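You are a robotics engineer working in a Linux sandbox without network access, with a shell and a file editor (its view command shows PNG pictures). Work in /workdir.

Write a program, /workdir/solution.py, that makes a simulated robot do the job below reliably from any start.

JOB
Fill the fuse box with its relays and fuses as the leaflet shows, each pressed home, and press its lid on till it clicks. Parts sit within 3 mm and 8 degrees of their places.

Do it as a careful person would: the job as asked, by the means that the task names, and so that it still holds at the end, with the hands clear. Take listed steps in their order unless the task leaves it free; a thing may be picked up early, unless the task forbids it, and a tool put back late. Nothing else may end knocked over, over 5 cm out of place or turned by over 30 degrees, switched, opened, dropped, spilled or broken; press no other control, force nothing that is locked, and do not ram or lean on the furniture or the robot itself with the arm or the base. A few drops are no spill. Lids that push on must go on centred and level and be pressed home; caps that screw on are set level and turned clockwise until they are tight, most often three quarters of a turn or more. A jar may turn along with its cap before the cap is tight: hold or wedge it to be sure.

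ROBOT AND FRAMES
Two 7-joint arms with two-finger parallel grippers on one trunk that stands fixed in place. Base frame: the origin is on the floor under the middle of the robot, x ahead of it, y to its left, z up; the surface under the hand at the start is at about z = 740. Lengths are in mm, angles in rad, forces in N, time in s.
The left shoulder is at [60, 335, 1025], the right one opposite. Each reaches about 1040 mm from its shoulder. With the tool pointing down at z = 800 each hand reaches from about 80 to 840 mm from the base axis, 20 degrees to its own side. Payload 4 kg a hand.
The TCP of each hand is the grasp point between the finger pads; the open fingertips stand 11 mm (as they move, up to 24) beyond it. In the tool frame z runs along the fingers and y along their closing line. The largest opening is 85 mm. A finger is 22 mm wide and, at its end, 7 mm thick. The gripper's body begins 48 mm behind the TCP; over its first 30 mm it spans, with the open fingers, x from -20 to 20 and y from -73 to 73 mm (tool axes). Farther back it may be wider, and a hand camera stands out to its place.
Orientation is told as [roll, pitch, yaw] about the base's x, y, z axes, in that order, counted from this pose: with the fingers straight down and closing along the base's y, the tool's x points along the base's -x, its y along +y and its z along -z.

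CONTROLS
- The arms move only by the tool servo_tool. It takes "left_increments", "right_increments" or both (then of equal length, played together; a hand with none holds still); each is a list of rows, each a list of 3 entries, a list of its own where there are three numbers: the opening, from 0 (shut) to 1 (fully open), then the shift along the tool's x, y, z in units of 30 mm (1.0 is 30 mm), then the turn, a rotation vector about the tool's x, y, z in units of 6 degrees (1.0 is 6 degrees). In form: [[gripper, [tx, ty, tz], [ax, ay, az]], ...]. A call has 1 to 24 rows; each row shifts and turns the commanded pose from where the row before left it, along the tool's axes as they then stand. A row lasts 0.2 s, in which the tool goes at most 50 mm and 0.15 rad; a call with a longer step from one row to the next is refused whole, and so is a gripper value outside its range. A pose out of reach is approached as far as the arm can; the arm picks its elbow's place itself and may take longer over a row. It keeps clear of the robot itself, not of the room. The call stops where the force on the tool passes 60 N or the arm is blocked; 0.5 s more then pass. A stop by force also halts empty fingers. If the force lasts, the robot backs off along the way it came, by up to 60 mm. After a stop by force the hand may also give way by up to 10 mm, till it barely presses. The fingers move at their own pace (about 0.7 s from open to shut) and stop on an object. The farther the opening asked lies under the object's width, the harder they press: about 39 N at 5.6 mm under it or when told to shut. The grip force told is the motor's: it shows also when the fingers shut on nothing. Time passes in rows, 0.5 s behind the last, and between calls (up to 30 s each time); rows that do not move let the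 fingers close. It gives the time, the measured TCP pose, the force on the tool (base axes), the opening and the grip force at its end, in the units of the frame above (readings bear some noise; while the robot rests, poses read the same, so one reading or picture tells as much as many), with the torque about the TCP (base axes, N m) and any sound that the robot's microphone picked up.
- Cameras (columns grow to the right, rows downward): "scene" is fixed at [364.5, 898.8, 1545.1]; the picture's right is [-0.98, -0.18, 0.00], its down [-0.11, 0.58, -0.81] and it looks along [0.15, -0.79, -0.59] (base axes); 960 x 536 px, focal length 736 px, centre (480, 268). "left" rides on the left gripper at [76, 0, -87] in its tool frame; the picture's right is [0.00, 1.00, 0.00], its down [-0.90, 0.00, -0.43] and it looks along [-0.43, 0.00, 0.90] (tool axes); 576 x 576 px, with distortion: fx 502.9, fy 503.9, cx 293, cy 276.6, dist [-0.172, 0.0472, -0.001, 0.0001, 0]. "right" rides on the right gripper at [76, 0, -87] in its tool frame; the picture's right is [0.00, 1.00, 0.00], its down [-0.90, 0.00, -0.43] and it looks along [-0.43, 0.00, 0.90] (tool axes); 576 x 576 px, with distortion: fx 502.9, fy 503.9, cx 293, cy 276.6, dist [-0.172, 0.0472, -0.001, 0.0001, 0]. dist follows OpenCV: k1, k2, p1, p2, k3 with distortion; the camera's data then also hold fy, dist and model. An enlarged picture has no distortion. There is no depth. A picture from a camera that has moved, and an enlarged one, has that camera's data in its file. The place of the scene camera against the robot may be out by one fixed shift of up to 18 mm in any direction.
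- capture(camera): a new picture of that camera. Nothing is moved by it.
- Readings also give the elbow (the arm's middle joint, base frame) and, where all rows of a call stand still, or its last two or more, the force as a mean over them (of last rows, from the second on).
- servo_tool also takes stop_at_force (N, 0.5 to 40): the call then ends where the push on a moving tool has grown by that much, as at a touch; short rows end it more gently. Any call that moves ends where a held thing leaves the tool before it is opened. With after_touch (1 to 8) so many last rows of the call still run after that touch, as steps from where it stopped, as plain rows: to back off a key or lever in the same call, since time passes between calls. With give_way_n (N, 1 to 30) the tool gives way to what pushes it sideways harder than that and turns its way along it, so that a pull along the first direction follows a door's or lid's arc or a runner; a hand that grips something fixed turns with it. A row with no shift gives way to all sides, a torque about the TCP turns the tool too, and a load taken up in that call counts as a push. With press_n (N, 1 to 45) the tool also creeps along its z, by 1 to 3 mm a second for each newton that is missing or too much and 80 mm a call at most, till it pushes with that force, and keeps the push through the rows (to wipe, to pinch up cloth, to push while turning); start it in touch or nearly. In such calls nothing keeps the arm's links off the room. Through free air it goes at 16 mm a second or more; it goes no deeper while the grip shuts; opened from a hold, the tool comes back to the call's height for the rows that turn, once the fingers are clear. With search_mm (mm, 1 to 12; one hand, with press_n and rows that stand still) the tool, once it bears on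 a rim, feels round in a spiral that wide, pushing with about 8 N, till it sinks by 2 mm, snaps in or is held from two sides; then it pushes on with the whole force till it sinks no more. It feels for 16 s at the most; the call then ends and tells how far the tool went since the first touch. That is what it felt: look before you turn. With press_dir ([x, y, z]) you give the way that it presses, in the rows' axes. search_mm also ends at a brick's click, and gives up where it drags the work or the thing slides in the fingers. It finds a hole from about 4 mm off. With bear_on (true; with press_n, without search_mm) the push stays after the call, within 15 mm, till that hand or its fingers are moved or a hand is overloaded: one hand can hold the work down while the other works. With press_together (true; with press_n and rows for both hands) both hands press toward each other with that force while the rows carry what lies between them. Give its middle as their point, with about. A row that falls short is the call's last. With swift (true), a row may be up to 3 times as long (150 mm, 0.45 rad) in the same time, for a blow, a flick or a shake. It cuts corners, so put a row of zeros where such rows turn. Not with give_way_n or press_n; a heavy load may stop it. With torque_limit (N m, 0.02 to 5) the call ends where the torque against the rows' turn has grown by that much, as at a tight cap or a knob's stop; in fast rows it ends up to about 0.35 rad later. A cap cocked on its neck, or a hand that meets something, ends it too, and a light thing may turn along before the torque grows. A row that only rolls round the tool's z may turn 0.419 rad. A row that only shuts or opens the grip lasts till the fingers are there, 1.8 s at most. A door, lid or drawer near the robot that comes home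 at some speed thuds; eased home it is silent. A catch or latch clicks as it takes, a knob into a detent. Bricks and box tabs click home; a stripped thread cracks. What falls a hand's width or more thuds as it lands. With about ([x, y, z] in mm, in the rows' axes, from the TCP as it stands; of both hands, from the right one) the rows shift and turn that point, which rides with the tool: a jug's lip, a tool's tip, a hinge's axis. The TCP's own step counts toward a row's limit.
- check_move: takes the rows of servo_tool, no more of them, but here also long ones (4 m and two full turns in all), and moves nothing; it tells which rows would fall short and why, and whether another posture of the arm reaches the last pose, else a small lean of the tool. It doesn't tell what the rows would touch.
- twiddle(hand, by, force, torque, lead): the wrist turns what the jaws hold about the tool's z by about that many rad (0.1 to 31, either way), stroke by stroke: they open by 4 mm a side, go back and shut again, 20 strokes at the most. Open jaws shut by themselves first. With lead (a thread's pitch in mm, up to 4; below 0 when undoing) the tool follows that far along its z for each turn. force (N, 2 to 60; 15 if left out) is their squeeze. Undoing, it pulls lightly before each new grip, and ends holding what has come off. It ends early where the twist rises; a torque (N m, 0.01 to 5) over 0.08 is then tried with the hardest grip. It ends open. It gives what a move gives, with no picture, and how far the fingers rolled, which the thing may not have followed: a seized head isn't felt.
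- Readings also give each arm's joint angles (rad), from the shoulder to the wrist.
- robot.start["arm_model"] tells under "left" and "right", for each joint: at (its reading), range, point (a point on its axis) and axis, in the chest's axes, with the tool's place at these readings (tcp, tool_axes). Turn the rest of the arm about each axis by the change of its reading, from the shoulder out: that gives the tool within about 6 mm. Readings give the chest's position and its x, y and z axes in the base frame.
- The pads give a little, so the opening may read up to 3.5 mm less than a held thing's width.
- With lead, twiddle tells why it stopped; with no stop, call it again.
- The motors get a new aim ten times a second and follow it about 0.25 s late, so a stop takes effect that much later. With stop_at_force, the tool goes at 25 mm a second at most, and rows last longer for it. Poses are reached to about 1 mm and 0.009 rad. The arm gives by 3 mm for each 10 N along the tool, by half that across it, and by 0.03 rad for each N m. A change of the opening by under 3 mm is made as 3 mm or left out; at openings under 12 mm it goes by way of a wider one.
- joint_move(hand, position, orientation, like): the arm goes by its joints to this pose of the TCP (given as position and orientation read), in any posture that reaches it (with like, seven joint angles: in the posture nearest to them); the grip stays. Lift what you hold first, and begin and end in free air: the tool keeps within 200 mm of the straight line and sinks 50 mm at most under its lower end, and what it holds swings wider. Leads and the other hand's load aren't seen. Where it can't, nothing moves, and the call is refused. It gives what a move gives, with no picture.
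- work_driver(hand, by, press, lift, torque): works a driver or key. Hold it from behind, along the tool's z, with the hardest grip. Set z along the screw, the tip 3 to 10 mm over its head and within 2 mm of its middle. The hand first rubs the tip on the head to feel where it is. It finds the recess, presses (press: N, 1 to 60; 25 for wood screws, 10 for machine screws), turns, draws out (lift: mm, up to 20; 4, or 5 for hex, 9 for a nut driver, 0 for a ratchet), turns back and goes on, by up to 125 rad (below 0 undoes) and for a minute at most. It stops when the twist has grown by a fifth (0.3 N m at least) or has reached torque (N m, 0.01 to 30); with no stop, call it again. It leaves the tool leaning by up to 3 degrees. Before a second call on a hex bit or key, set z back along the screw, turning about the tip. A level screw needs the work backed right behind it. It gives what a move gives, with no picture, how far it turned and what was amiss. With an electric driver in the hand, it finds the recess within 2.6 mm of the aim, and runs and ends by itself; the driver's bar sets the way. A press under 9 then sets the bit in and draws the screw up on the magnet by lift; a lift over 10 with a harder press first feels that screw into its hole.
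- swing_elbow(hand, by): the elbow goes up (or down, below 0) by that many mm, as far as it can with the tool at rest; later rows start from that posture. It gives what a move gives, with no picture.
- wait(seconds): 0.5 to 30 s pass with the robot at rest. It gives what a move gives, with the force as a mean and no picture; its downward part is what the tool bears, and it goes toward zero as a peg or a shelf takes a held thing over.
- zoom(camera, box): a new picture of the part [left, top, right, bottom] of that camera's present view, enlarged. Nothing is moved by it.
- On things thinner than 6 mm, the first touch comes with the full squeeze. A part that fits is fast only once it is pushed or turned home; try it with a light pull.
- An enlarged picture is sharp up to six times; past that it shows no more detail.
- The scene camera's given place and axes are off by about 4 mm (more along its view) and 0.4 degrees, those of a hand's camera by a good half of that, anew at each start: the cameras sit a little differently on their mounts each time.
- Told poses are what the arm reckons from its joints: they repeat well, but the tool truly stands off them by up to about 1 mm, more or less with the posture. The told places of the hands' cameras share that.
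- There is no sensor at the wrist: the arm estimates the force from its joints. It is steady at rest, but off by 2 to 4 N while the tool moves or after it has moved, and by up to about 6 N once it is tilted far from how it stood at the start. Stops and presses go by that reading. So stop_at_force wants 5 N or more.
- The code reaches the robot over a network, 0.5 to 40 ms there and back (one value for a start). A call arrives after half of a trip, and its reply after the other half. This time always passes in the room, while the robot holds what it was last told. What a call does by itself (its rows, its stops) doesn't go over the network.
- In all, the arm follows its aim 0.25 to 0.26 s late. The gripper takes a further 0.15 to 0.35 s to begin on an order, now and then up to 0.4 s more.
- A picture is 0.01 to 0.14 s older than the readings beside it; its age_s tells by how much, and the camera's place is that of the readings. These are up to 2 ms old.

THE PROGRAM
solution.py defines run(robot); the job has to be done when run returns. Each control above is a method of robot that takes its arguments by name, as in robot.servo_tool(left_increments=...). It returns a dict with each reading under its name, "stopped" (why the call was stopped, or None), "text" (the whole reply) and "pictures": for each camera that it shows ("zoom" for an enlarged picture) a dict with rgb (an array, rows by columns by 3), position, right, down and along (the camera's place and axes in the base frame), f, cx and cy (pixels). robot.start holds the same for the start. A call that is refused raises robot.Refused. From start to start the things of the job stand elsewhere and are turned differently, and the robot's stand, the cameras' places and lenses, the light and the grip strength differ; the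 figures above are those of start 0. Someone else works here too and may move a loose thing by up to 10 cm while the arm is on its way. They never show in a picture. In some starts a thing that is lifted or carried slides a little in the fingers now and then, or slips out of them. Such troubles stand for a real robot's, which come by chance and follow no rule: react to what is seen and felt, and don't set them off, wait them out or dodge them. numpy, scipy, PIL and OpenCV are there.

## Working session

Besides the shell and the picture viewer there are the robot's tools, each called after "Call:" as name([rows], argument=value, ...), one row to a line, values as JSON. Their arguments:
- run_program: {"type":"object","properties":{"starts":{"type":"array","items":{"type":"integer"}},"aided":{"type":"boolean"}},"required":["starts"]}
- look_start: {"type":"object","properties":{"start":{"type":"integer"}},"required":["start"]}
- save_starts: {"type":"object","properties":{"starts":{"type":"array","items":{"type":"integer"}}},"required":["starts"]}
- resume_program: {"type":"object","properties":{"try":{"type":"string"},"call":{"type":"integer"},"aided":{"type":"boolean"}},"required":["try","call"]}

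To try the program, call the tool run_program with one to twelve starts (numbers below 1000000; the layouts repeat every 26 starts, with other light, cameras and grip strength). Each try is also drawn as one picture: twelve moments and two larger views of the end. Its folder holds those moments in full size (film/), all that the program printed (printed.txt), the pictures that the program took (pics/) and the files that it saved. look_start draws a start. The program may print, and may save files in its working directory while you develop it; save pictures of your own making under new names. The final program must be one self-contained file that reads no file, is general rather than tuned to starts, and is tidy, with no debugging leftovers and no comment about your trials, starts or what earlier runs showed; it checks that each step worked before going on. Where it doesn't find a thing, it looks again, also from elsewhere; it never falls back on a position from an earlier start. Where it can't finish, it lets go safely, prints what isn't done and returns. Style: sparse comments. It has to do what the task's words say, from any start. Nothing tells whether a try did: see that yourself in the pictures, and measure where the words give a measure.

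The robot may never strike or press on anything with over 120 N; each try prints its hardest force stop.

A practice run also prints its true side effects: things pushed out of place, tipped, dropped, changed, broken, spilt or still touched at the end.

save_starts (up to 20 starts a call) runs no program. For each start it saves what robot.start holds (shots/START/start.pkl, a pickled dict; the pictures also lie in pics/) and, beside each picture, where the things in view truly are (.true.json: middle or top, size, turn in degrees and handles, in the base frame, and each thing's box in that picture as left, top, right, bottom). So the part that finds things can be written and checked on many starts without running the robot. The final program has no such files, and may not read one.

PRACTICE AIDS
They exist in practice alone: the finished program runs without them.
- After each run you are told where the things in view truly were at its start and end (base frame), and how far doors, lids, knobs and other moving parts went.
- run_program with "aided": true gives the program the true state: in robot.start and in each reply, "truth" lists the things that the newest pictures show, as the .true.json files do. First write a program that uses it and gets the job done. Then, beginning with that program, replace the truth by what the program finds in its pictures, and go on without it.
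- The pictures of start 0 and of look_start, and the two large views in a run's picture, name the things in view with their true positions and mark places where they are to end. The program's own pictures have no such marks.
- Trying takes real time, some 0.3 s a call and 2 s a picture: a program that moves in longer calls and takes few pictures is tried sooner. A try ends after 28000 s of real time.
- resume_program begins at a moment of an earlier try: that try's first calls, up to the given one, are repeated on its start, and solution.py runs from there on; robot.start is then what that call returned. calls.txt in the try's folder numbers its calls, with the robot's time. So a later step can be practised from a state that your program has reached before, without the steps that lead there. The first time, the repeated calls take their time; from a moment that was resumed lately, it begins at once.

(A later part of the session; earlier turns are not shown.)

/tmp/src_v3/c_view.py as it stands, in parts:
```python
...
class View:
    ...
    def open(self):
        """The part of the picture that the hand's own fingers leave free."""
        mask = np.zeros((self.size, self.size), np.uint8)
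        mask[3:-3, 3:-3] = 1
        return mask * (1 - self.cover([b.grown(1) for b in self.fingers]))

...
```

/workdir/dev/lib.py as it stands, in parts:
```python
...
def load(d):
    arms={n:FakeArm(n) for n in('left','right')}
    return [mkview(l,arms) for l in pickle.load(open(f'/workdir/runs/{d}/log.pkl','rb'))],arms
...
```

```bash
cd /workdir; sed -n 1,300p src/h_job.py
```

```text
# ---------------------------------------------------------------- the job

CRUISE = BOX_TOP + 85
TIME_LIMIT = 5000
# How well it is known how the part sits in the fingers.
SURE, UNSURE, ROUGH = range(3)
# Survey views: place in the kit's frame, azimuth, incline and distance.
SURVEY = {"right": [(0, 0, 0, 18.5, 190), (-90, -100, 0, 20, 350), (70, -80, 0, 28, 350), (30, -250, 0, 15, 340),
                    (0, 0, -90, 18.5, 190), (60, -140, 180, 3, 350), (60, 90, 180, 3, 340), (40, 70, 90, 25, 330),
                    (-90, 100, 90, 28, 340), (0, 0, 90, 30, 200)],
          "left": [(-110, 240, 0, 22, 350), (70, 250, 0, 30, 350), (0, 30, -30, 42, 270), (70, 290, 180, 5, 330),
                   (-70, 210, 180, 18, 330), (60, 230, -80, 25, 330), (-100, 220, -80, 25, 330), (0, 30, -90, 30, 290),
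                   (0, 30, -60, 30, 240)]}


def between_pads(tool, guess, slack):
    """A cost for poses of a held part that the pads would not allow."""
    closing = tool.R[:, 1]

    def penalty(p, R):
        misses = np.array([np.degrees(np.arccos(np.abs(closing @ R)[:, :2].max(1).clip(0, 1))) / 1.5,
                           (p - tool.p) @ closing / slack, np.linalg.norm(p - guess.p, axis=1) / 3])
        return 0.01 * np.sum(misses ** 2 / (1 + np.abs(misses)), 0)
    return penalty


class Job:
    def __init__(self, robot):
        self.rig = Rig(robot)
        self.arms = (self.rig.left, self.rig.right)
        self.scene = None
        self.holder = self.load = self.hold = None
        self.doubt = SURE

    def other(self, arm):
        return self.arms[arm is self.arms[0]]

    # ---- moving

    def shapes(self, arm):
        shapes = fingers(max(arm.width, arm.opening)) + HAND_BODY
        if arm is self.holder:
            corners = np.vstack([b.corners() for b in self.load.blocks(self.hold.tool.inverse())])
            shapes.append(block(*np.c_[corners.min(0), corners.max(0)]))
        return shapes

    def room(self, arm, tools):
        other, shapes = self.other(arm), self.shapes(arm)
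        room = gap(self.shapes(other), shapes, other.pose.inverse() @ tools)
        return np.minimum(room, self.scene.room(tools, shapes, 0, self.load)) if self.scene else room

    def best_way(self, arm, goal):
        """Of several ways to a pose the first that is clear and that the joints allow: its flaw, poses and elbow swings."""
        def raised(pose):
            return arm.within_reach(pose + Z * max(CRUISE - pose.p[2], 0))

        def closeness(way):
            poses = stack([start] + arm.route(way + [goal], 12))
            room, span = self.room(arm, poses), arm.posture(poses.p, poses.R)[0]
            return max(min(room[0], room[-1], 14) - 1 - room.min(), 0) + max(span.max() - max(span[0], 726), 0) / 12

        start, joints, aside = arm.pose, np.array(arm.read("joint angles")), [450, 200 * arm.side, 960]
        ways = [[], [start.back(40), goal.back(40)]] if np.linalg.norm(goal.p - start.p) < 150 else []
        ways += [[raised(start), raised(goal)]]
        ways += [[raised(start.back(60)), Pose(aside, R), raised(goal.back(60))] for R in (goal.R, self.parking(arm).R, start.R)]
        best, allowed = (np.inf,), np.clip(arm.linkage.unease(joints[None])[0] + 0.1, 1, 1.5)
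        for flaw, way in sorted(zip(map(closeness, ways), ways), key=lambda pair: pair[0]):
            if flaw < best[0]:
                poses = arm.route(way + [goal])
                unease, swings = arm.linkage.rehearse(joints, poses)
                best = min(best, (flaw + 5 * (unease > allowed) * unease, poses, swings), key=lambda plan: plan[0])
        return best

    def travel(self, arm, goal):
        for attempt in range(3):
            flaw, poses, swings = self.best_way(arm, goal)
            if flaw > 5 or attempt == 2:
                DEBUG("   change posture", arm.name, round(flaw, 1), arm.pose.p, goal.p, np.degrees(arm.read("joint angles")).round(), np.array(arm.posture(goal.p, goal.R)))
                self.change_posture(arm, goal)
                flaw, poses, swings = self.best_way(arm, goal)
                DEBUG("     now", round(flaw, 1), arm.pose.p, np.degrees(arm.read("joint angles")).round())
            arrived = arm.glide(poses, swings)
            blocked = self.rig.state["stopped"]
            if not arrived: DEBUG("   travel stopped", arm.name, blocked, goal.p, arm.pose.p, np.array(arm.posture(goal.p, goal.R)), arm.read("joint angles"))
            self.check_load()
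            if arrived or not blocked and np.linalg.norm(gap_between(arm.pose, goal) / np.repeat([6, 0.04], 3)) < 1:
                return
            if blocked:
                arm.move(arm.within_reach(arm.pose.back(25) + Z * 25))
        raise Trouble(f"the {arm.name} hand does not get there")

    def change_posture(self, arm, goal):
        def high(pose):
            return arm.within_reach(Pose([np.clip(pose.p[0], 450, 520), pose.p[1], 970], pose.R))

        arm.move(arm.pose.back(40) + Z * 20, high(arm.pose))
        parking = self.parking(arm)
        any(arm.swing_to(pose) for pose in (high(goal), high(parking), high(Pose(arm.pose.p, parking.R)), parking + Z * 150))
        self.check_load()

    @staticmethod
    def parking(arm):
        return Pose([380, 400 * arm.side, 930], spin(Z, -90 * arm.side) @ DOWN)

    def park(self, arm):
        if np.linalg.norm(arm.pose.p - self.parking(arm).p) > 20:
            self.travel(arm, self.parking(arm))

    def check_load(self):
        """Follows the held part, and tells when it has shifted in the fingers or gone from them."""
        if not self.holder:
            return
        arm, part = self.holder, self.load
        part.pose = arm.pose @ self.hold.tool.inverse()
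        if arm.width < 1 or arm.emptied:
            self.holder = self.load = None
            part.lost = True
            raise Trouble(f"the {part} has slipped out of the fingers")
        if self.doubt < ROUGH and not self.grips(arm, self.hold):
            self.doubt = ROUGH
            raise Trouble(f"the {part} has turned in the fingers")

    @staticmethod
    def grips(arm, hold):
        return -3.6 < arm.width - hold.width < 1.5

    # ---- looking

    def look_from(self, arm, place, azimuth, incline, distance, rolls=(0, 45, -45, 90, -90, 180)):
        poses = stack([view_pose(place, azimuth, incline, distance, roll) for roll in rolls])
        cost = effort(arm, poses) + np.abs(rolls) / 400 + NEVER * (self.room(arm, poses) < 20)
        if cost.min() >= NEVER:
            return []
        arm.opening = 85
        try:
            self.travel(arm, poses[cost.argmin()])
        except Trouble:
            return []
        return [arm.look()]

    def find_box(self):
        arm = self.rig.right
        self.park(self.rig.left)
        for place in (None, (620, -150), (620, 50), (620, -350), (480, -150)):
            for view in self.look_from(arm, np.r_[place, BOX_TOP], 0, 18, 360) if place else [arm.look()]:
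                below = view.on_level(view.centre * [1, 0.8], BOX_TOP) if place else [620, -150, BOX_TOP]
                likeness, box = match_box(view, Pose(below), 200, range(-12, 13, 3))
                DEBUG("box", likeness, box.p)
                if likeness > 0.4:
                    return box
        raise Trouble("the fuse box is not in sight")

    def tour(self, kit):
        views = []
        for arm in self.arms[::-1]:
            self.park(self.other(arm))
            for k, (x, y, *way) in enumerate(SURVEY[arm.name]):
                rolled = {"rolls": (90, -90, -135)} if arm is self.rig.left and k == 8 else {}
                views += self.look_from(arm, kit([x, y, -14]), *way, **rolled)
        return views

    def survey(self):
        kit = self.find_box()
        views = self.tour(kit)
        self.scene = Scene(calibrate(views, kit))
        self.scene.explore(views)

    def search(self, part):
        """Looks for a part about the place where it was last, then everywhere."""
        scene, place = self.scene, np.r_[part.pose.p[:2], BOX_TOP - 30] if part.pose else None
        part.pose, part.lead, part.lost = None, 0, False
        if place is not None:
            arm = min(self.arms, key=lambda arm: np.linalg.norm(place - arm.shoulder))
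            self.park(self.other(arm))
            home = np.degrees(np.arctan2(*(place - arm.shoulder)[1::-1]))
            views = [view for way in ((home, 35, 330), (home + 70, 28, 330), (home + 180, 8, 330), (home - 70, 28, 330), (home, 12, 280))
                     for view in self.look_from(arm, place, *way)]
            x, y, _ = scene.kit.inverse()(place)
            scene.find(views, part, (max(x - 135, -350), x + 135), (y - 135, y + 135))
        if not part.pose:
            scene.find(self.tour(scene.kit), part)
        DEBUG("  search", part, part.pose and part.pose.p, part.match)
        if not part.pose:
            raise Trouble(f"the {part} is not in sight")

    def close_looks(self, arm, part, final, way):
        """Two enlarged pictures of the part from different sides, ending near the pose that the hand is to take."""
        centre, arm.opening = part.pose.p, 85
        orbits = [(0, 0)] + list(itertools.product(range(0, 360, 45), (22, 42)))
        poses = stack([(final + way * rise).turned(spin(final.R @ spin(Z, azimuth) @ X, degrees), centre)
                       for rise in (40, 65, 100) for azimuth, degrees in orbits])
        eyes = (poses @ CAMERA).p
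        screens = [shape for shape, _ in self.scene.scenery(part)] + self.scene.others(part) + self.held_by(arm)
        screens = [shape for shape in screens if shape.distance(centre) < 90]
        points = part.pose(part.kind.skin[::9])
        cost = (effort(arm, poses) + 3 * crowding(self.room(arm, poses) / 5) + np.linalg.norm(poses.p - final.p, axis=1) / 250
                + degrees_between(poses.R, final.R) / 100 + (angle(eyes - centre, Z) / 70) ** 4
                + [3 * hidden(eye, points, screens, 1.5).mean() for eye in eyes])
        rays = eyes - centre
        pairs = cost[:, None] + 1.3 * cost + 3 * (1 - angle(rays[:, None], rays) / 45).clip(0)
        if pairs.min() >= NEVER:
            raise Trouble(f"there is no close view of the {part}")
        views = []
        for k in np.unravel_index(pairs.argmin(), pairs.shape):
            self.travel(arm, poses[k])
            views.append(arm.look(centre, part.kind.radius * 1.3 + part.kind.pin_length + 8))
        return views

    def held_by(self, looker):
        return [shape.at(self.holder.pose) for shape in self.holder.hand()] if self.holder not in (None, looker) else []

    def study(self, arm, part, final):
        """Measures a lying part from close by."""
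        scene, guess, enough = self.scene, part.pose, np.clip(part.match - 0.05, 0.33, 0.52)
        readings = scene.read(self.close_looks(arm, part, final, way_out(final)), part)
        pose, match, lead = scene.settle(readings, part, guess)
        SHOW("study", readings, part, guess, pose, match, lead)
        if match < 0.55 and part is not scene.lid:
            x, y, _ = scene.kit.inverse()(guess.p)
            part.pose, part.lead = None, 0
            scene.locate(readings, [part], (x - 30, x + 30), (y - 30, y + 30))
            if part.pose:
                pose, match, lead = max((pose, match, lead), scene.settle(readings, part, part.pose), key=lambda r: r[1])
                SHOW("restudy", readings, part, guess, pose, match, lead)
        if match < enough:
            part.pose, part.lost = guess, True
            raise Trouble(f"the {part} is no longer where it was")
        part.pose, part.match, part.lead = pose, match, lead

    def study_load(self, final):
        """The free hand measures the part that the other one holds."""
        part, looker = self.load, self.other(self.holder)
        views = self.close_looks(looker, part, final, -final.R[:, 2])
        self.check_load()
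        readings = self.scene.read(views, part, self.held_by(looker))
        pose, match, lead = self.scene.refine(readings, part, part.pose, between_pads(self.holder.pose, part.pose, 1.2), 1.5)
        SHOW("held", readings, part, part.pose, pose, match, lead)
        if match < 0.35:
            self.doubt = ROUGH
            raise Trouble(f"the {part} does not sit in the fingers as it should")
        part.pose, part.lead = pose, lead
        self.hold = settled(part.kind, pose.inverse() @ self.holder.pose)

    # ---- handling

    def pick_up(self, part, tries):
        planner = Planner(self.scene, self.arms, part)
        shunned = partial(self.shunned, tries)
        pick = planner.pick(shunned)
        for _ in range(3):
            if not pick.arm:
                break
            arm, planned = pick.arm, part.pose @ pick.hold.tool
            self.park(self.other(arm))
            self.study(arm, part, planned)
            pick = planner.pick(lambda hand, tools: shunned(hand, tools) + (hand is not arm)
                                + degrees_between(tools.R, planned.R) / 200)
            if pick.arm is arm and degrees_between((part.pose @ pick.hold.tool).R, planned.R) < 50:
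                break
        if not pick.arm:
            raise Stuck(f"there is no room to take the {part}")
        arm, final = pick.arm, part.pose @ pick.hold.tool
        DEBUG("  pick", arm.name, round(pick.cost, 1), "rough" * pick.rough, "w", pick.hold.width, "bite", pick.hold.bite.round(1), "spare", pick.spare, "tilt", angle(final.R[:, 2], -Z).round())
        tries.append((arm, final))
        self.park(self.other(arm))
        self.grasp(arm, part, final, way_out(final), pick.hold, pick.spare, pick.rough)
        self.doubt = ROUGH if pick.rough else SURE
        if not arm.move(arm.pose + 18 * way_out(final), step=4, stop_at_force=25):
            self.check_load()
            self.release(way_out(final))
            raise Trouble(f"the {part} does not come free")
        arm.move(arm.within_reach(arm.pose + Z * 35))
        self.check_load()

    @staticmethod
    def shunned(tries, arm, tools):
        """A cost for holds like those that have failed."""
        return sum(1.5 * (hand is arm) * np.exp(-(degrees_between(tools.R, pose.R) / 20) ** 2 - np.sum((tools.p - pose.p) ** 2, 1) / 16)
                   for hand, pose in tries)

    def grasp(self, arm, part, final, way, hold, spare, rough=False):
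        """Closes a hand on the part; where it does not grip, the hand draws back."""
        arm.opening = hold.opening(spare)
        self.travel(arm, final + 32 * way)
        arm.grip(arm.opening)
        depth = np.clip(np.max((part.pose(part.kind.skin) - final.p) @ way) + tip_reach(arm.opening) + 3, 8, 28)
        arm.move(final + depth * way, step=6)
        before = arm.pose.p - final.p - depth * way
        arm.move(final, step=4, stop_at_force=8)
        reached, force, stopped = arm.pose, arm.read("ft_force"), self.rig.state["stopped"]
        if np.linalg.norm(reached.p - final.p) < 1.5 + 0.2 * hold.bite:
            arm.grip(0)
            DEBUG("   grasp", "off", before @ final.R, (reached.p - final.p) @ final.R, (arm.pose.p - final.p) @ final.R, "F", force, arm.read("ft_force"), "width", arm.width, "of", hold.width, bool(stopped))
            if arm.width > 1 if rough else self.grips(arm, hold):
                tool = part.pose.inverse() @ reached
                self.holder, self.load, arm.emptied = arm, part, False
                self.hold = Hold(tool, hold.width, hold.bite) if rough else settled(part.kind, tool)
                return
```

```bash
cd /workdir; sed -n 300,570p src/h_job.py; cat dev/dbg.py dev/main.py
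```

```text
                return
            arm.grip(hold.opening(spare))
        DEBUG("   grasp failed", "off", before @ final.R, (reached.p - final.p) @ final.R, "F", force, bool(stopped))
        arm.move(arm.within_reach(final + 35 * way), step=12)
        raise Trouble(f"the fingers did not close on the {part}")

    def release(self, way, spare=3.5):
        arm, self.holder, self.load = self.holder, None, None
        arm.grip(max(arm.width + 2 * spare + 1, 12.5))
        arm.move(arm.pose + 15 * way, arm.within_reach(arm.pose + 45 * way), step=15)

    def meeting(self, taker, take):
        """Where the part is to be for both hands to get at it."""
        giver, a, b = self.holder, self.hold.tool.R[:, 2], take.R[:, 2]
        upright = frame(-Z, -giver.side * Y) @ frame(a + b, a - b).T
        x, z, yaw, pitch, lean = np.array(list(itertools.product((410, 460), (835, 870, 910), range(-40, 41, 20), (-15, 0, 15, 30),
                                                                 (-15, 0, 15))), float).T
        poses = Pose(np.c_[x, 0 * x, z], spin(Z, yaw) @ spin(Y, -pitch) @ spin(X, lean) @ upright)
        cost = (x + z) / 200 + (yaw / 60) ** 2 + (pitch / 40) ** 2 + (lean / 40) ** 2
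        for arm, tools in ((giver, poses @ self.hold.tool), (taker, poses @ take), (taker, poses @ take.back(50))):
            cost += 2 * effort(arm, tools) + crowding(self.scene.room(tools, fingers(60) + HAND_BODY, 0, self.load) / 10)
        if cost.min() >= NEVER:
            self.doubt = ROUGH
            raise Trouble("the hands cannot meet")
        return poses[cost.argmin()]

    def present(self, take):
        """Shows the part to the free hand, which comes at it from the side given."""
        holder, looker = self.holder, self.other(self.holder)
        goal = self.meeting(looker, take) @ self.hold.tool
        far, askew = np.linalg.norm(goal.p - holder.pose.p), degrees_between(goal.R, holder.pose.R)
        if far > 5 or askew > 3:
            if np.linalg.norm(looker.pose.p - goal.p) < 150:
                looker.move(looker.pose.back(60))
            if far > 100 or askew > 45:
                self.park(looker)
            self.travel(holder, goal)
        self.study_load(self.load.pose @ take)

    def hand_over(self, planner):
        giver, taker, part = self.holder, self.other(self.holder), self.load

        def awkward(tool):
            final = part.pose @ tool
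            return min(effort(taker, final), 1.5) + degrees_between(final.R, taker.pose.R) / 200

        take = planner.next_hold(giver, self.hold)[1]
        for _ in range(3):
            self.present(take.tool)
            cost, take = planner.next_hold(giver, self.hold, awkward)
            if cost > planner.DETOUR:
                return
            final = part.pose @ take.tool
            if effort(taker, final) < 1.3 and degrees_between(final.R, taker.pose.R) < 70:
                break
        else:
            self.doubt = ROUGH
            raise Trouble(f"the other hand cannot get at the {part}")
        DEBUG("  hand over to", taker.name, round(cost, 1), "w", take.width, "bite", take.bite.round(1), "giver bite", self.hold.bite.round(1))
        given = self.hold
        spare = next(s for s in (6, 4.5, 3.5) if s == 3.5 or gap(given.hand(0), take.hand(s), (given.tool.inverse() @ take.tool)[None]) > 1.5)
        self.doubt += 1
        self.grasp(taker, part, final, -final.R[:, 2], take, spare)
        self.doubt = SURE
        giver.grip(given.opening(3.5))
        giver.move(giver.pose.back(15), giver.pose.back(60), step=15)
        self.check_load()

    def put_down(self):
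        """Lays the part on a free spot of the table that both hands reach."""
        arm, part, scene = self.holder, self.load, self.scene
        self.park(self.other(arm))
        self.check_load()
        level = levelling(part.pose.R)
        level = np.eye(3) if self.doubt == ROUGH or angle(level @ arm.pose.R[:, 2], -Z) > 40 else level
        level = swing(arm.pose.R[:, 2], -Z) if angle(level @ arm.pose.R[:, 2], -Z) > 51 else level
        x, y, yaw = np.array(list(itertools.product(range(340, 461, 20), range(-160, 161, 20), range(0, 360, 30))), float).T
        R = spin(Z, yaw) @ level @ part.pose.R
        lowest = min((part.kind.skin @ R[0, 2]).min(), min((b.corners() @ R[0, 2]).min() for b in
                                                           (f.at(self.hold.tool) for f in fingers(arm.width))))
        poses = Pose(np.c_[x, y, 0 * x + scene.kit.p[2] + TABLE_LEVEL - lowest], R)
        apart = np.min([shape.distance(poses.p) for shape in scene.others(part) + [BOARD.at(scene.kit)]], 0)
        tools = poses @ self.hold.tool
        cost = (effort(arm, tools) + (75 - apart).clip(0) / 10 + np.hypot(x - 420, y - 40) / 300
                + 0.5 * R[:, 1, 2] + degrees_between(tools.R, arm.pose.R) / 400)
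        goal = tools[cost.argmin()]
        DEBUG("  put down", goal.p, apart[cost.argmin()].round())
        self.travel(arm, goal + Z * 25)
        arm.move(goal, step=3, stop_at_force=6)
        self.check_load()
        self.release(Z, 6)
        part.lead, part.match = 0, 1

    def measure_box(self, arm):
        scene = self.scene
        screens = [shape.grown(1) for part in scene.parts + [scene.lid] if part.pose for shape in part.blocks()]
        view = arm.look()
        box, share = fit_edges([view], MARK_EDGES, scene.box, [1.2, 1.2, 0.8, 0.002, 0.002, 0.008], (2, 1.4, 0.9), screens)
        DEBUG("   box", (scene.kit.inverse() @ box).p, turn_of(scene.kit.R.T @ box.R) * 1e3, round(share, 2))
        if share > 0.12:
            scene.box = box

    def measure_lid(self, arm):
        """The hand's own camera finds the label of the lid that it holds."""
        lid = self.scene.lid
        pose, share = fit_edges([arm.look()], LID_EDGES, lid.pose, [3, 3, 0.7, 0.01, 0.01, 0.02], (6, 3, 1.5, 1))
        DEBUG("   lid in hand", (lid.pose.inverse() @ pose).p, turn_of(lid.pose.R.T @ pose.R) * 1e3, round(share, 2))
        if share > 0.2:
            lid.pose = pose
            self.hold = Hold(pose.inverse() @ arm.pose, self.hold.width, self.hold.bite)

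    def measure_load(self, arm):
        """The hand's own camera checks on the part that it holds."""
        part = self.load
        readings = self.scene.read([arm.look(part.pose.p, part.kind.radius * 1.3 + part.kind.pin_length + 8)], part)
        pose, match, lead = self.scene.refine(readings, part, part.pose, between_pads(arm.pose, part.pose, 0.6), 1.5, np.eye(3)[None])
        SHOW("own", readings, part, part.pose, pose, match, lead) if match else 0
        if match > 0.42:
            self.hold = Hold(pose.inverse() @ arm.pose, self.hold.width, self.hold.bite)

    def insert(self, planner):
        arm, part, scene = self.holder, self.load, self.scene
        way, depth = planner.best_seat(arm, self.hold), part.kind.pin_length + part.kind.sunk
        self.park(self.other(arm))
        self.travel(arm, scene.seats(part)[way] @ self.hold.tool + Z * HOVER)
        if part is scene.lid:
            self.measure_lid(arm)
        else:
            self.measure_box(arm)
            self.measure_load(arm)
        seat = scene.seats(part)[way]
        home = seat @ self.hold.tool
        arm.move(home + Z * (depth + 14), step=8)
        arm.move(home + Z * (depth + 4), step=4)
        self.rig.heard = False
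        DEBUG("   over", (arm.pose.p - home.p) @ home.R, turn_of(arm.pose.R @ home.R.T) * 1e3, "tilt", angle(home.R[:, 2], -Z).round(), "bite", self.hold.bite.round(1), "grip", arm.read("grip_force"))
        arm.move(home, step=1.5, stop_at_force=8)
        touch, rim = arm.pose, home.p[2] + (part.kind.pin_length or depth)
        DEBUG("   touch", round(arm.pose.p[2] - home.p[2], 1), "of", depth, arm.read("ft_force"), self.rig.heard)
        self.check_load()
        if touch.p[2] > rim - 3 and not self.rig.heard:
            found = arm.feel_in(16)
            DEBUG("   search", round(arm.pose.p[2] - home.p[2], 1), arm.read("ft_force"), (arm.pose.p - home.p) * [1, 1, 0] @ home.R, str(self.rig.state["stopped"])[29:70], self.rig.heard, self.rig.state["time"])
            if not found and not self.rig.heard and arm.pose.p[2] < rim - 2.5:
                arm.move(Pose(np.r_[touch.p[:2], arm.pose.p[2]], touch.R), step=2)
        entered = arm.pose.p[2] < rim - 2.5
        if entered and not self.rig.heard:
            arm.push(arm.pose.p[2] - home.p[2] + 16, 30)
            DEBUG("   push", round(arm.pose.p[2] - home.p[2], 1), (arm.pose.p - home.p) * [1, 1, 0] @ home.R, arm.read("ft_force"), self.rig.heard)
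        if entered or self.rig.heard:
            self.release(Z, 2.5)
            part.pose, part.seated = seat, self.rig.heard and part is not scene.lid
            return part.seated or self.press(part)
        arm.move(arm.within_reach(arm.pose + Z * HOVER), step=8)
        self.doubt, part.lead = self.doubt + 1, 0
        self.check_load()
        raise Trouble(f"the {part} did not go in")

    def press(self, part):
        """Presses a part that stands in its place home with the shut fingertips."""
        head = part.pose(Z * max(b.corners()[:, 2].max() for b in part.kind.blocks))
        tools = Pose(head, spin(Z, range(0, 360, 90)) @ part.pose.R @ DOWN).back(tip_reach(0))
        costs = [effort(arm, tools) + degrees_between(tools.R, arm.pose.R) / 300 + np.linalg.norm(arm.pose.p - head) / 300
                 for arm in self.arms]
        which, yaw = np.unravel_index(np.argmin(costs), np.shape(costs))
        arm, home = self.arms[which], tools[yaw]
        self.park(self.other(arm))
        arm.opening = 0
        self.travel(arm, home + Z * 35)
        arm.grip(0)
        arm.move(home + Z * 14, step=6)
        arm.move(home + Z * -3, step=1.5, stop_at_force=7)
        DEBUG("   press from", round(arm.pose.p[2] - home.p[2], 1), arm.name, bool(self.rig.state["stopped"]), self.rig.heard)
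        if arm.pose.p[2] - home.p[2] < part.kind.pin_length + part.kind.sunk - 1:
            arm.push(arm.pose.p[2] - home.p[2] + 18, 38)
        DEBUG("   pressed", round(arm.pose.p[2] - home.p[2], 1), arm.read("ft_force"), (arm.pose.p - home.p)[:2], self.rig.heard)
        arm.move(home + Z * 45, step=15)
        part.seated, part.lead = self.rig.heard, 0
        if not part.seated:
            part.pose += 4 * Z
            raise Trouble(f"the {part} does not click")

    def advance(self, part, tries):
        """Takes the next step with a part."""
        if not self.holder:
            if part.lost or not part.pose:
                self.search(part)
            return self.pick_up(part, tries)
        self.check_load()
        if self.doubt >= ROUGH:
            return self.put_down()
        planner = Planner(self.scene, self.arms, part)
        onward, take = planner.next_hold(self.holder, self.hold)
        if self.doubt and onward < NEVER:
            self.present(take.tool)
            onward = planner.next_hold(self.holder, self.hold)[0]
        costs = [planner.DETOUR, planner.seating_cost(self.holder, self.hold[None])[0], onward]
        DEBUG("  costs", np.round(costs, 1), "doubt", self.doubt)
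        (self.put_down, partial(self.insert, planner), partial(self.hand_over, planner))[np.argmin(costs)]()

    def let_go(self):
        """Leaves the hands empty."""
        for _ in range(3):
            try:
                return self.holder and self.put_down()
            except Trouble:
                self.doubt = ROUGH

    def clear_way(self, part):
        """Takes the nearest loose part that can be taken away from beside this one."""
        loose = [other for other in self.scene.parts if other.pose and other is not part and not other.seated]
        for other in sorted(loose, key=lambda other: np.linalg.norm(other.pose.p - part.pose.p)):
            if np.linalg.norm(other.pose.p - part.pose.p) < 70 and Planner(self.scene, self.arms, other).pick().arm:
                DEBUG("  clearing", other)
                self.pick_up(other, [])
                return self.put_down()
        raise Stuck(f"there is no room to take the {part}")

    def install(self, part):
        tries, setbacks, hemmed_in = [], 0, False
        for _ in range(30):
            if part.seated or setbacks > 7 or self.rig.state["time"] > TIME_LIMIT:
                break
            try:
                if self.load not in (None, part):
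                    self.put_down()
                elif hemmed_in:
                    hemmed_in = False
                    self.clear_way(part)
                else:
                    self.advance(part, tries)
            except Trouble as trouble:
                DEBUG("  TROUBLE", trouble, self.rig.state["time"])
                setbacks, hemmed_in = setbacks + 1, isinstance(trouble, Stuck)
        self.let_go()

    def fill(self):
        """Goes through the leaflet's steps in their order, the easiest part of each step first."""
        for kind, _ in itertools.product((CUBE, SLIM, LARGE, SMALL), range(2)):
            todo = [part for part in self.scene.parts if part.kind is kind and not part.seated]
            while todo and not self.holder:
                costs = []
                for part in todo:
                    costs.append(Planner(self.scene, self.arms, part).pick().cost if part.pose else 50)
                    if costs[-1] < 4.5:
                        break
                part = todo.pop(np.argmin(costs))
                DEBUG(part, part.pose and part.pose.p, "t", self.rig.state["time"])
                self.install(part)

    def work(self):
        self.survey()
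        self.fill()
        if all(part.seated for part in self.scene.parts):
            DEBUG("lid", "t", self.rig.state["time"])
            self.install(self.scene.lid)
        for arm in self.arms:
            self.park(arm)


def run(robot):
    job = Job(robot)
    try:
        job.work()
    except Trouble as trouble:
        print(f"Stopped: {trouble}.")
    undone = [str(part) for part in job.scene.parts + [job.scene.lid] if not part.seated] if job.scene else ["everything"]
    if undone:
        print("Not done:", ", ".join(undone))


import pickle, time, sys
np.set_printoptions(precision=2, suppress=True, linewidth=220, legacy='1.25')
OUT = None
def DEBUG(*a):
    print(*a, file=OUT or sys.stdout, flush=True)
SNAPS, CROPS, JOB = [], [], None
EDGES = [(i, j) for i in range(8) for j in range(i) if bin(i ^ j).count('1') == 1]
def dbg_crop(v, c, r, size, blocks, cols):
    px = v.project(c); k = size / (2 * r * v.scale(c)); off = (px + .5) * k - size / 2
    src = cv2.GaussianBlur(v.rgb, (0, 0), 0.4 / k) if k < .7 else v.rgb
    im = cv2.warpAffine(src, np.array([[k, 0, k * .5 - .5 - off[0]], [0, k, k * .5 - .5 - off[1]]]), (size, size))
    im = ((im / 255) ** 0.8 * 255).astype(np.uint8)
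    for b, col in zip(blocks, cols):
        q = (v.project(b.corners()) + .5) * k - .5 - off
        for i, j in EDGES: cv2.line(im, tuple((q[i] * 16).astype(int)), tuple((q[j] * 16).astype(int)), col, 1, cv2.LINE_AA, 4)
    return im
def SHOW(tag, readings, part, guess, pose, match, lead):
    R = min((pose.R @ t for t in part.kind.likenesses), key=lambda R: degrees_between(R, guess.R))
    ref = JOB.holder.pose.R if JOB and JOB.holder else np.eye(3)
    DEBUG(f"   #{len(SNAPS)} {tag} shift", (pose.p - guess.p) @ ref, "turn", np.degrees(turn_of(R @ guess.R.T)) @ ref, "flip", int(degrees_between(R, pose.R)), f"match {match:.2f} lead {lead:.3f}")
    pk = lambda P: P and (P.p, P.R)
    sc = JOB.scene
    SNAPS.append(dict(tag=tag, part=(sc.parts + [sc.lid]).index(part), guess=pk(guess), pose=pk(pose), lead=part.lead, kit=pk(sc.kit), box=pk(sc.box), leaflet=pk(sc.leaflet),
        poses=[pk(p.pose) for p in sc.parts + [sc.lid]], holder=JOB.holder and (JOB.holder.name, pk(JOB.holder.pose), JOB.holder.width),
        arms={a.name: (a.mount_error, a.cast) for a in JOB.arms}, views=[r.view.meta for r in readings]))
    for r in readings:
        blocks = part.blocks(pose)[:1] + ([slab(*part.kind.mark, part.kind.half[2]).at(pose)] if part.kind.mark else [part.blocks(pose)[1]])
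        im = dbg_crop(r.view, pose.p, part.kind.radius * 1.15 + part.kind.pin_length * .6, 200, blocks, [(255, 0, 255), (0, 255, 255)])
        cv2.putText(im, f"{len(SNAPS)-1} {tag} {match:.2f}", (2, 12), 0, .45, (255, 255, 0), 1); CROPS.append(im)
def dbg_save():
    pickle.dump(SNAPS, open('snaps.pkl', 'wb'))
    for n in range(0, len(CROPS), 48):
        ims = CROPS[n:n + 48]; ims = ims + [ims[0] * 0] * (-len(ims) % 8)
        cv2.imwrite(f'crops{n // 48}.jpg', np.vstack([np.hstack(ims[i:i + 8]) for i in range(0, len(ims), 8)])[..., ::-1], [1, 92])


import resource, fcntl, ctypes, functools
cv2.setNumThreads(1)
_look, _init, _run, _call, ZOOMS, CALLS = Arm.look, Job.__init__, run, Rig.call, [0], []
CAP = 2700
class Over(BaseException): pass
def heavy(f):
    @functools.wraps(f)
    def g(*a, **k):
        try: locks = [open(f'/tmp/heavy{i}.lock', 'w') for i in range(2)]
        except OSError: return f(*a, **k)
        for l in locks:
            try: fcntl.flock(l, fcntl.LOCK_EX | fcntl.LOCK_NB); break
            except OSError: pass
        else: fcntl.flock(locks[int(time.time() * 1e6) % 2], fcntl.LOCK_EX)
        try: return f(*a, **k)
        finally:
            try: ctypes.CDLL(None).malloc_trim(0)
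            except Exception: pass
            for l in locks: l.close()
    return g
Scene.explore, Scene.find = heavy(Scene.explore), heavy(Scene.find)
def look(self, *a):
    v = _look(self, *a); v.meta = dict(n=ZOOMS[0], arm=self.name, f=v.f, centre=v.centre, tool=(v.tool.p, v.tool.R), width=self.width); ZOOMS[0] += 1
    return v
Arm.look = look
def call(self, control, **k):
    st = _call(self, control, **k)
    CALLS.append(pickle.dumps(dict(n=len(CALLS) + 1 + ZOOMS[0], control=control, k=k, st={a: b for a, b in st.items() if a not in ('pictures', 'text', 'truth')}, aim={a.name: (a.aim.p, a.aim.R) for a in (self.left, self.right)})))
    if st.get('heard') and str(st['heard']) != 'snap': DEBUG('    heard', st['heard'], st['time'])
    if st['time'] > CAP: raise Over
    return st
Rig.call = call
def init(self, robot):
    global JOB; _init(self, robot); JOB = self
Job.__init__ = init
def run(robot):
    global OUT; OUT = open('debug.txt', 'w')
    import traceback
    try: _run(robot)
    except Over: print('OVER TIME', [str(p) for p in JOB.scene.parts + [JOB.scene.lid] if not p.seated])
    except Exception: DEBUG(traceback.format_exc()); print('CRASH')
    DEBUG('END', JOB.rig.state['time'], 'cpu', time.process_time(), 'rss', resource.getrusage(resource.RUSAGE_SELF).ru_maxrss // 1000)
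    dbg_save(); pickle.dump([pickle.loads(c) for c in CALLS], open('calls.pkl', 'wb'))
```

```bash
cd /workdir; ls runs/025_start4 runs/025_start19 | head -60; cat runs/025_start4/debug.txt | cut -c1-260 | tail -50; tail -60 solution.py
```

```text
runs/025_start19:
calls.pkl
calls.txt
debug.txt
film
film.png
pics
printed.txt
snaps.pkl
solution.py

runs/025_start4:
calls.pkl
calls.txt
crops0.jpg
debug.txt
film
film.png
pics
printed.txt
snaps.pkl
solution.py
box 0.7219260931015015 [ 597. -188.  784.]
calibration [ 598.93 -189.86  784.05] [-0.02 -0.    0.3 ] [('l', array([ 0.92,  0.32, -3.06, -3.62, -1.91,  1.18])), ('r', array([-2.11,  0.7 ,  0.12, -2.07, -0.47,  0.38]))] [0.19 0.62 0.32 0.32 0.25 0.37 0.36 0.37 0.43 0.34 0.15 0.14 0.21 0.14 0.11 0.2  0.19
cube relay [('black', [742.0, -48.0, 754.0], 0.68), ('black', [744.0, -128.0, 752.0], 0.6), ('black', [668.0, 180.0, 755.0], 0.09), ('dark green', [709.0, 51.0, 762.0], 0.61), ('dark green', None, 0.0), ('grey', [669.0, 183.0, 757.0], 0.56), ('grey', [741.0, -
slim relay [('blue', [703.0, -28.0, 756.0], 0.4), ('blue', [450.0, 126.0, 748.0], -0.25), ('brown', [650.0, -62.0, 756.0], 0.51), ('brown', None, 0.0)]
slim relay [('blue', [703.0, -28.0, 755.0], 0.4), ('blue', [451.0, 126.0, 749.0], -0.24), ('blue', [519.0, 177.0, 747.0], -0.3), ('blue', None, 0.0), ('blue', None, 0.0), ('blue', None, 0.0), ('blue', None, 0.0), ('blue', None, 0.0)]
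large fuse [('orange', [500.0, 150.0, 752.0], 0.64), ('orange', [650.0, -60.0, 753.0], -0.27), ('red', [502.0, -20.0, 752.0], 0.64), ('red', [450.0, 30.0, 744.0], -0.24), ('green', [452.0, -118.0, 744.0], 0.87), ('green', [708.0, 49.0, 769.0], 0.06)]
small fuse [('red', [448.0, 31.0, 743.0], 0.66), ('red', [603.0, 57.0, 761.0], 0.81), ('red', [538.0, -113.0, 789.0], -0.02), ('blue', [453.0, 130.0, 742.0], 0.59), ('blue', [515.0, 181.0, 742.0], 0.7), ('blue', [538.0, -142.0, 790.0], -0.03), ('yellow', [514.
small fuse [('white', [500.0, 88.0, 751.0], 0.39), ('white', [542.0, -188.0, 786.0], -0.08), ('white', [623.0, -168.0, 789.0], 0.1), ('white', [623.0, -212.0, 789.0], 0.14), ('white', [582.0, -114.0, 789.0], -0.01), ('white', [623.0, -121.0, 790.0], 0.01), ('w
      free 1.15 flat 1.13 [0. 0.] askew 1.0 dz 0.2
   #0 study shift [-0.05 -0.43 -0.5 ] turn [-0.17 -0.01 -0.82] flip 0 match 1.13 lead 0.027
TEST 1 0 top 1.8 (array([-0.28,  0.33,  0.82]), [0.0, -0.2, 1.2], False) (0.0, array([-0.38,  0.33,  1.12]), [1.5, -0.6, 1.6]) 0.0
      free 0.88 flat 0.88 [0. 0.] askew 0.0 dz 0.6
   #1 study shift [ 2.82  0.25 -6.27] turn [-0.    0.    3.63] flip 179 match 0.88 lead 0.006
TEST 1 1.5 top 2.1 (array([ 1.  , -0.02, -0.38]), [-1.3, -0.8, 5.8], False) (0.0, array([ 0.6 , -0.42,  0.82]), [-1.2, -0.3, 5.8]) 0.0
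      free 1.06 flat 1.06 [0.01 0.  ] askew 8.0 dz -0.4
   #2 study shift [ 2.43 -0.55  6.14] turn [ 0.   -0.   -0.29] flip 179 match 1.06 lead 0.058
TEST 1 3 top 1.7 (array([-0.23,  0.23, -0.28]), [0.2, -1.8, 6.3], False) (0.0, array([-0.53, -0.27,  0.22]), [-0.9, -0.3, 5.4]) 0.0
      free 0.97 flat 0.7 [0.01 0.  ] askew 9.0 dz -0.8
   #3 study shift [-1.37  0.19 -0.89] turn [-0.13  9.3   0.19] flip 0 match 0.97 lead 0.100
TEST 0 0 top 1.2 (array([-0.56, -0.18,  0.39]), [1.2, -0.7, 1.6], False) (0.0, array([-0.56, -0.28,  0.69]), [1.2, -0.8, 0.9]) 0.0
      free 1.02 flat 0.72 [0.02 0.  ] askew 14.0 dz -0.3
   #4 study shift [-0.5  -0.18  0.12] turn [-1.37  4.68 -0.81] flip 180 match 1.02 lead 0.100
TEST 0 1.5 top 1.6 (array([ 0.54, -0.3 , -0.51]), [1.7, -1.2, 2.6], False) (0.0, array([ 0.44, -2.9 ,  2.99]), [1.6, -1.9, 6.5]) 0.0
      free 0.59 flat 0.66 [0.02 0.  ] askew 14.0 dz -0.3
   #5 study shift [-3.39  3.57  1.  ] turn [  2.31 -13.87   7.86] flip 179 match 0.66 lead 0.045
TEST 0 3 top 1.9 (array([ 0.54, -0.66, -0.91]), [0.5, -0.7, 4.4], False) (0.0, array([ 1.34, -3.76,  3.19]), [3.1, -3.7, 6.7]) 0.0
      free 0.67 flat 0.64 [0. 0.] askew 0.0 dz -0.5
   #6 study shift [ 0.45  1.19 -0.34] turn [ 0.   -0.   -7.35] flip 0 match 0.64 lead 0.037
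TEST 1 1.5 top 1.6 (array([-0.01, -0.25, -0.38]), [-0.2, 0.7, 5.1], False) (0.0, array([ 1.19, -0.45,  0.02]), [0.1, 0.1, 5.2]) 0.0
      free 0.61 flat 0.6 [0. 0.] askew 1.0 dz -0.5
   #7 study shift [ 0.26 -0.55  0.32] turn [-0.    0.   -0.65] flip 0 match 0.60 lead 0.018
TEST 1 4.5 top 1.9 (array([ 1.13, -0.01, -0.68]), [-1.4, -1.7, 6.3], False) (0.0, array([2.33, 0.09, 0.02]), [2.1, -0.1, 6.8]) 0.0
      free 0.99 flat 0.79 [0.02 0.  ] askew 13.0 dz -0.7
   #8 study shift [ 2.53 -1.02 -0.97] turn [ 1.98 12.35  1.21] flip 179 match 0.99 lead 0.100
TEST 0 4.5 top 1.7 (array([-0.07, -0.33, -1.31]), [-1.6, 0.3, 6.7], False) (0.0, array([2.03, 4.67, 2.59]), [-3.0, 5.1, 12.9]) 0.0
END 282.6 cpu 50.304038136 rss 392
import resource, fcntl, ctypes, functools
cv2.setNumThreads(1)
_look, _init, _run, _call, ZOOMS, CALLS = Arm.look, Job.__init__, run, Rig.call, [0], []
CAP = 2700
class Over(BaseException): pass
def heavy(f):
    @functools.wraps(f)
    def g(*a, **k):
        try: locks = [open(f'/tmp/heavy{i}.lock', 'w') for i in range(2)]
        except OSError: return f(*a, **k)
        for l in locks:
            try: fcntl.flock(l, fcntl.LOCK_EX | fcntl.LOCK_NB); break
            except OSError: pass
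        else: fcntl.flock(locks[int(time.time() * 1e6) % 2], fcntl.LOCK_EX)
        try: return f(*a, **k)
        finally:
            try: ctypes.CDLL(None).malloc_trim(0)
            except Exception: pass
            for l in locks: l.close()
    return g
Scene.explore, Scene.find = heavy(Scene.explore), heavy(Scene.find)
def look(self, *a):
    v = _look(self, *a); v.meta = dict(n=ZOOMS[0], arm=self.name, f=v.f, centre=v.centre, tool=(v.tool.p, v.tool.R), width=self.width); ZOOMS[0] += 1
    return v
Arm.look = look
def call(self, control, **k):
    st = _call(self, control, **k)
    CALLS.append(pickle.dumps(dict(n=len(CALLS) + 1 + ZOOMS[0], control=control, k=k, st={a: b for a, b in st.items() if a not in ('pictures', 'text', 'truth')}, aim={a.name: (a.aim.p, a.aim.R) for a in (self.left, self.right)})))
    if st.get('heard') and str(st['heard']) != 'snap': DEBUG('    heard', st['heard'], st['time'])
    if st['time'] > CAP: raise Over
    return st
Rig.call = call
def init(self, robot):
    global JOB; _init(self, robot); JOB = self
Job.__init__ = init
def run(robot):
    global OUT; OUT = open('debug.txt', 'w')
    import traceback
    try: _run(robot)
    except Over: print('OVER TIME', [str(p) for p in JOB.scene.parts + [JOB.scene.lid] if not p.seated])
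    except Exception: DEBUG(traceback.format_exc()); print('CRASH')
    DEBUG('END', JOB.rig.state['time'], 'cpu', time.process_time(), 'rss', resource.getrusage(resource.RUSAGE_SELF).ru_maxrss // 1000)
    dbg_save(); pickle.dump([pickle.loads(c) for c in CALLS], open('calls.pkl', 'wb'))
def work(self):
    self.survey(); sc=self.scene
    part=min((p for p in sc.parts if p.kind is SMALL),key=lambda p:np.linalg.norm((sc.kit.inverse()@p.pose).p-[5,248,-24]))
    arm=self.rig.left; self.park(self.rig.right)
    for axis,deeper in ((1,0),(1,1.5),(1,3),(0,0),(0,1.5),(0,3),(1,1.5),(1,4.5),(0,4.5)):
        for again in range(2):
            cl=part.pose.R[:,axis]*[1,1,0]; Rs=[frame(-Z,np.cross(s*cl,-Z)) for s in(1,-1)]
            R=min(Rs,key=lambda R:effort(arm,Pose(part.pose.p,R).back(30))+degrees_between(R,arm.pose.R)/400); w=2*SMALL.half[axis]
            final=Pose(np.r_[part.pose(Z*5)[:2],sc.kit.p[2]+HOLDER_LEVEL+0.3],R).back(tip_reach(w))
            if not again: self.study(arm,part,final)
        arm.opening=w+11; self.travel(arm,final+32*Z); arm.grip(arm.opening); arm.move(final+8*Z,step=6)
        arm.move(final+-deeper*Z,step=4,stop_at_force=8+deeper); a=(arm.pose.p-final.p,arm.read('ft_force'),bool(self.rig.state['stopped']))
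        arm.grip(0); b=(arm.width,arm.pose.p-final.p,arm.read('ft_force'))
        arm.move(final+3*Z,step=2); c=arm.width; arm.move(final+0.5*Z,step=2)
        DEBUG('TEST',axis,deeper,'top',round(max(part.pose(SMALL.hull)[:,2])-sc.kit.p[2]-HOLDER_LEVEL,1),a,b,c)
        arm.grip(w+11); arm.move(final+35*Z)
Job.work=work
```

```bash
cd /workdir; ls shots | head -40; ls shots/4 shots/4/pics; python - <<'E'
import json
for n in (4,19,8):
    import glob
    f=glob.glob(f'/workdir/shots/{n}/pics/*scene*.true.json')
    d=json.load(open(f[0]))
    print(n)
    things=d if isinstance(d,list) else d.get('things',d)
    for t in things:
        print('  ',{k:v for k,v in t.items() if k!='box'})
    break
E
```

```text
0
1
10
11
12
13
14
15
16
17
18
19
2
20
21
22
23
24
25
3
4
5
6
7
8
9
shots/4:
pics
start.pkl

shots/4/pics:
000_left.json
000_left.png
000_left.true.json
000_right.json
000_right.png
000_right.true.json
000_scene.json
000_scene.png
000_scene.true.json
4
   {'name': 'black cube relay', 'centre': [737.0, -45.0, 754.0], 'size': [28.0, 28.0, 36.0], 'yaw': 143.0, 'tilt': 90, 'foot_top_z': [740.0, 768.0]}
   {'name': 'green cube relay', 'centre': [708.0, 46.0, 762.0], 'size': [28.0, 28.0, 36.0], 'yaw': -9.0, 'tilt': 90, 'foot_top_z': [748.0, 776.0]}
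   {'name': 'black cube relay', 'centre': [744.0, -128.0, 758.0], 'size': [28.0, 28.0, 36.0], 'yaw': 95.0, 'tilt': 180, 'foot_top_z': [740.0, 776.0]}
   {'name': 'grey cube relay', 'centre': [667.0, 188.0, 756.0], 'size': [28.0, 28.0, 36.0], 'yaw': 101.0, 'tilt': 70, 'foot_top_z': [736.0, 775.0]}
   {'name': 'blue slim relay', 'centre': [704.0, -22.0, 756.0], 'size': [15.0, 23.0, 36.0], 'yaw': 29.0, 'tilt': 90, 'foot_top_z': [748.0, 763.0]}
   {'name': 'brown slim relay', 'centre': [645.0, -63.0, 756.0], 'size': [15.0, 23.0, 36.0], 'yaw': -173.0, 'tilt': 90, 'foot_top_z': [748.0, 763.0]}
   {'name': 'large orange fuse', 'centre': [502.0, 145.0, 752.0], 'size': [29.0, 9.0, 34.0], 'yaw': -154.0, 'tilt': 90, 'foot_top_z': [748.0, 757.0]}
   {'name': 'large red fuse', 'centre': [500.0, -13.0, 752.0], 'size': [29.0, 9.0, 34.0], 'yaw': 15.0, 'tilt': 90, 'foot_top_z': [748.0, 757.0]}
   {'name': 'large green fuse', 'centre': [446.0, -122.0, 744.0], 'size': [29.0, 9.0, 34.0], 'yaw': 128.0, 'tilt': 90, 'foot_top_z': [740.0, 749.0]}
   {'name': 'small red fuse', 'centre': [603.0, 57.0, 757.0], 'size': [5.0, 19.0, 19.0], 'yaw': -3.0, 'tilt': 3, 'foot_top_z': [748.0, 767.0]}
   {'name': 'small blue fuse', 'centre': [454.0, 127.0, 743.0], 'size': [5.0, 19.0, 19.0], 'yaw': -80.0, 'tilt': 90, 'foot_top_z': [740.0, 745.0]}
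   {'name': 'small yellow fuse', 'centre': [511.0, -56.0, 751.0], 'size': [5.0, 19.0, 19.0], 'yaw': -142.0, 'tilt': 90, 'foot_top_z': [748.0, 753.0]}
   {'name': 'small white fuse', 'centre': [497.0, 88.0, 751.0], 'size': [5.0, 19.0, 19.0], 'yaw': 35.0, 'tilt': 90, 'foot_top_z': [748.0, 753.0]}
   {'name': 'small red fuse', 'centre': [451.0, 31.0, 743.0], 'size': [5.0, 19.0, 19.0], 'yaw': -9.0, 'tilt': 90, 'foot_top_z': [740.0, 745.0]}
   {'name': 'small purple fuse', 'centre': [486.0, 19.0, 749.0], 'size': [5.0, 19.0, 19.0], 'yaw': 174.0, 'tilt': 180, 'foot_top_z': [740.0, 759.0]}
   {'name': 'small blue fuse', 'centre': [517.0, 183.0, 743.0], 'size': [5.0, 19.0, 19.0], 'yaw': 48.0, 'tilt': 90, 'foot_top_z': [740.0, 745.0]}
```

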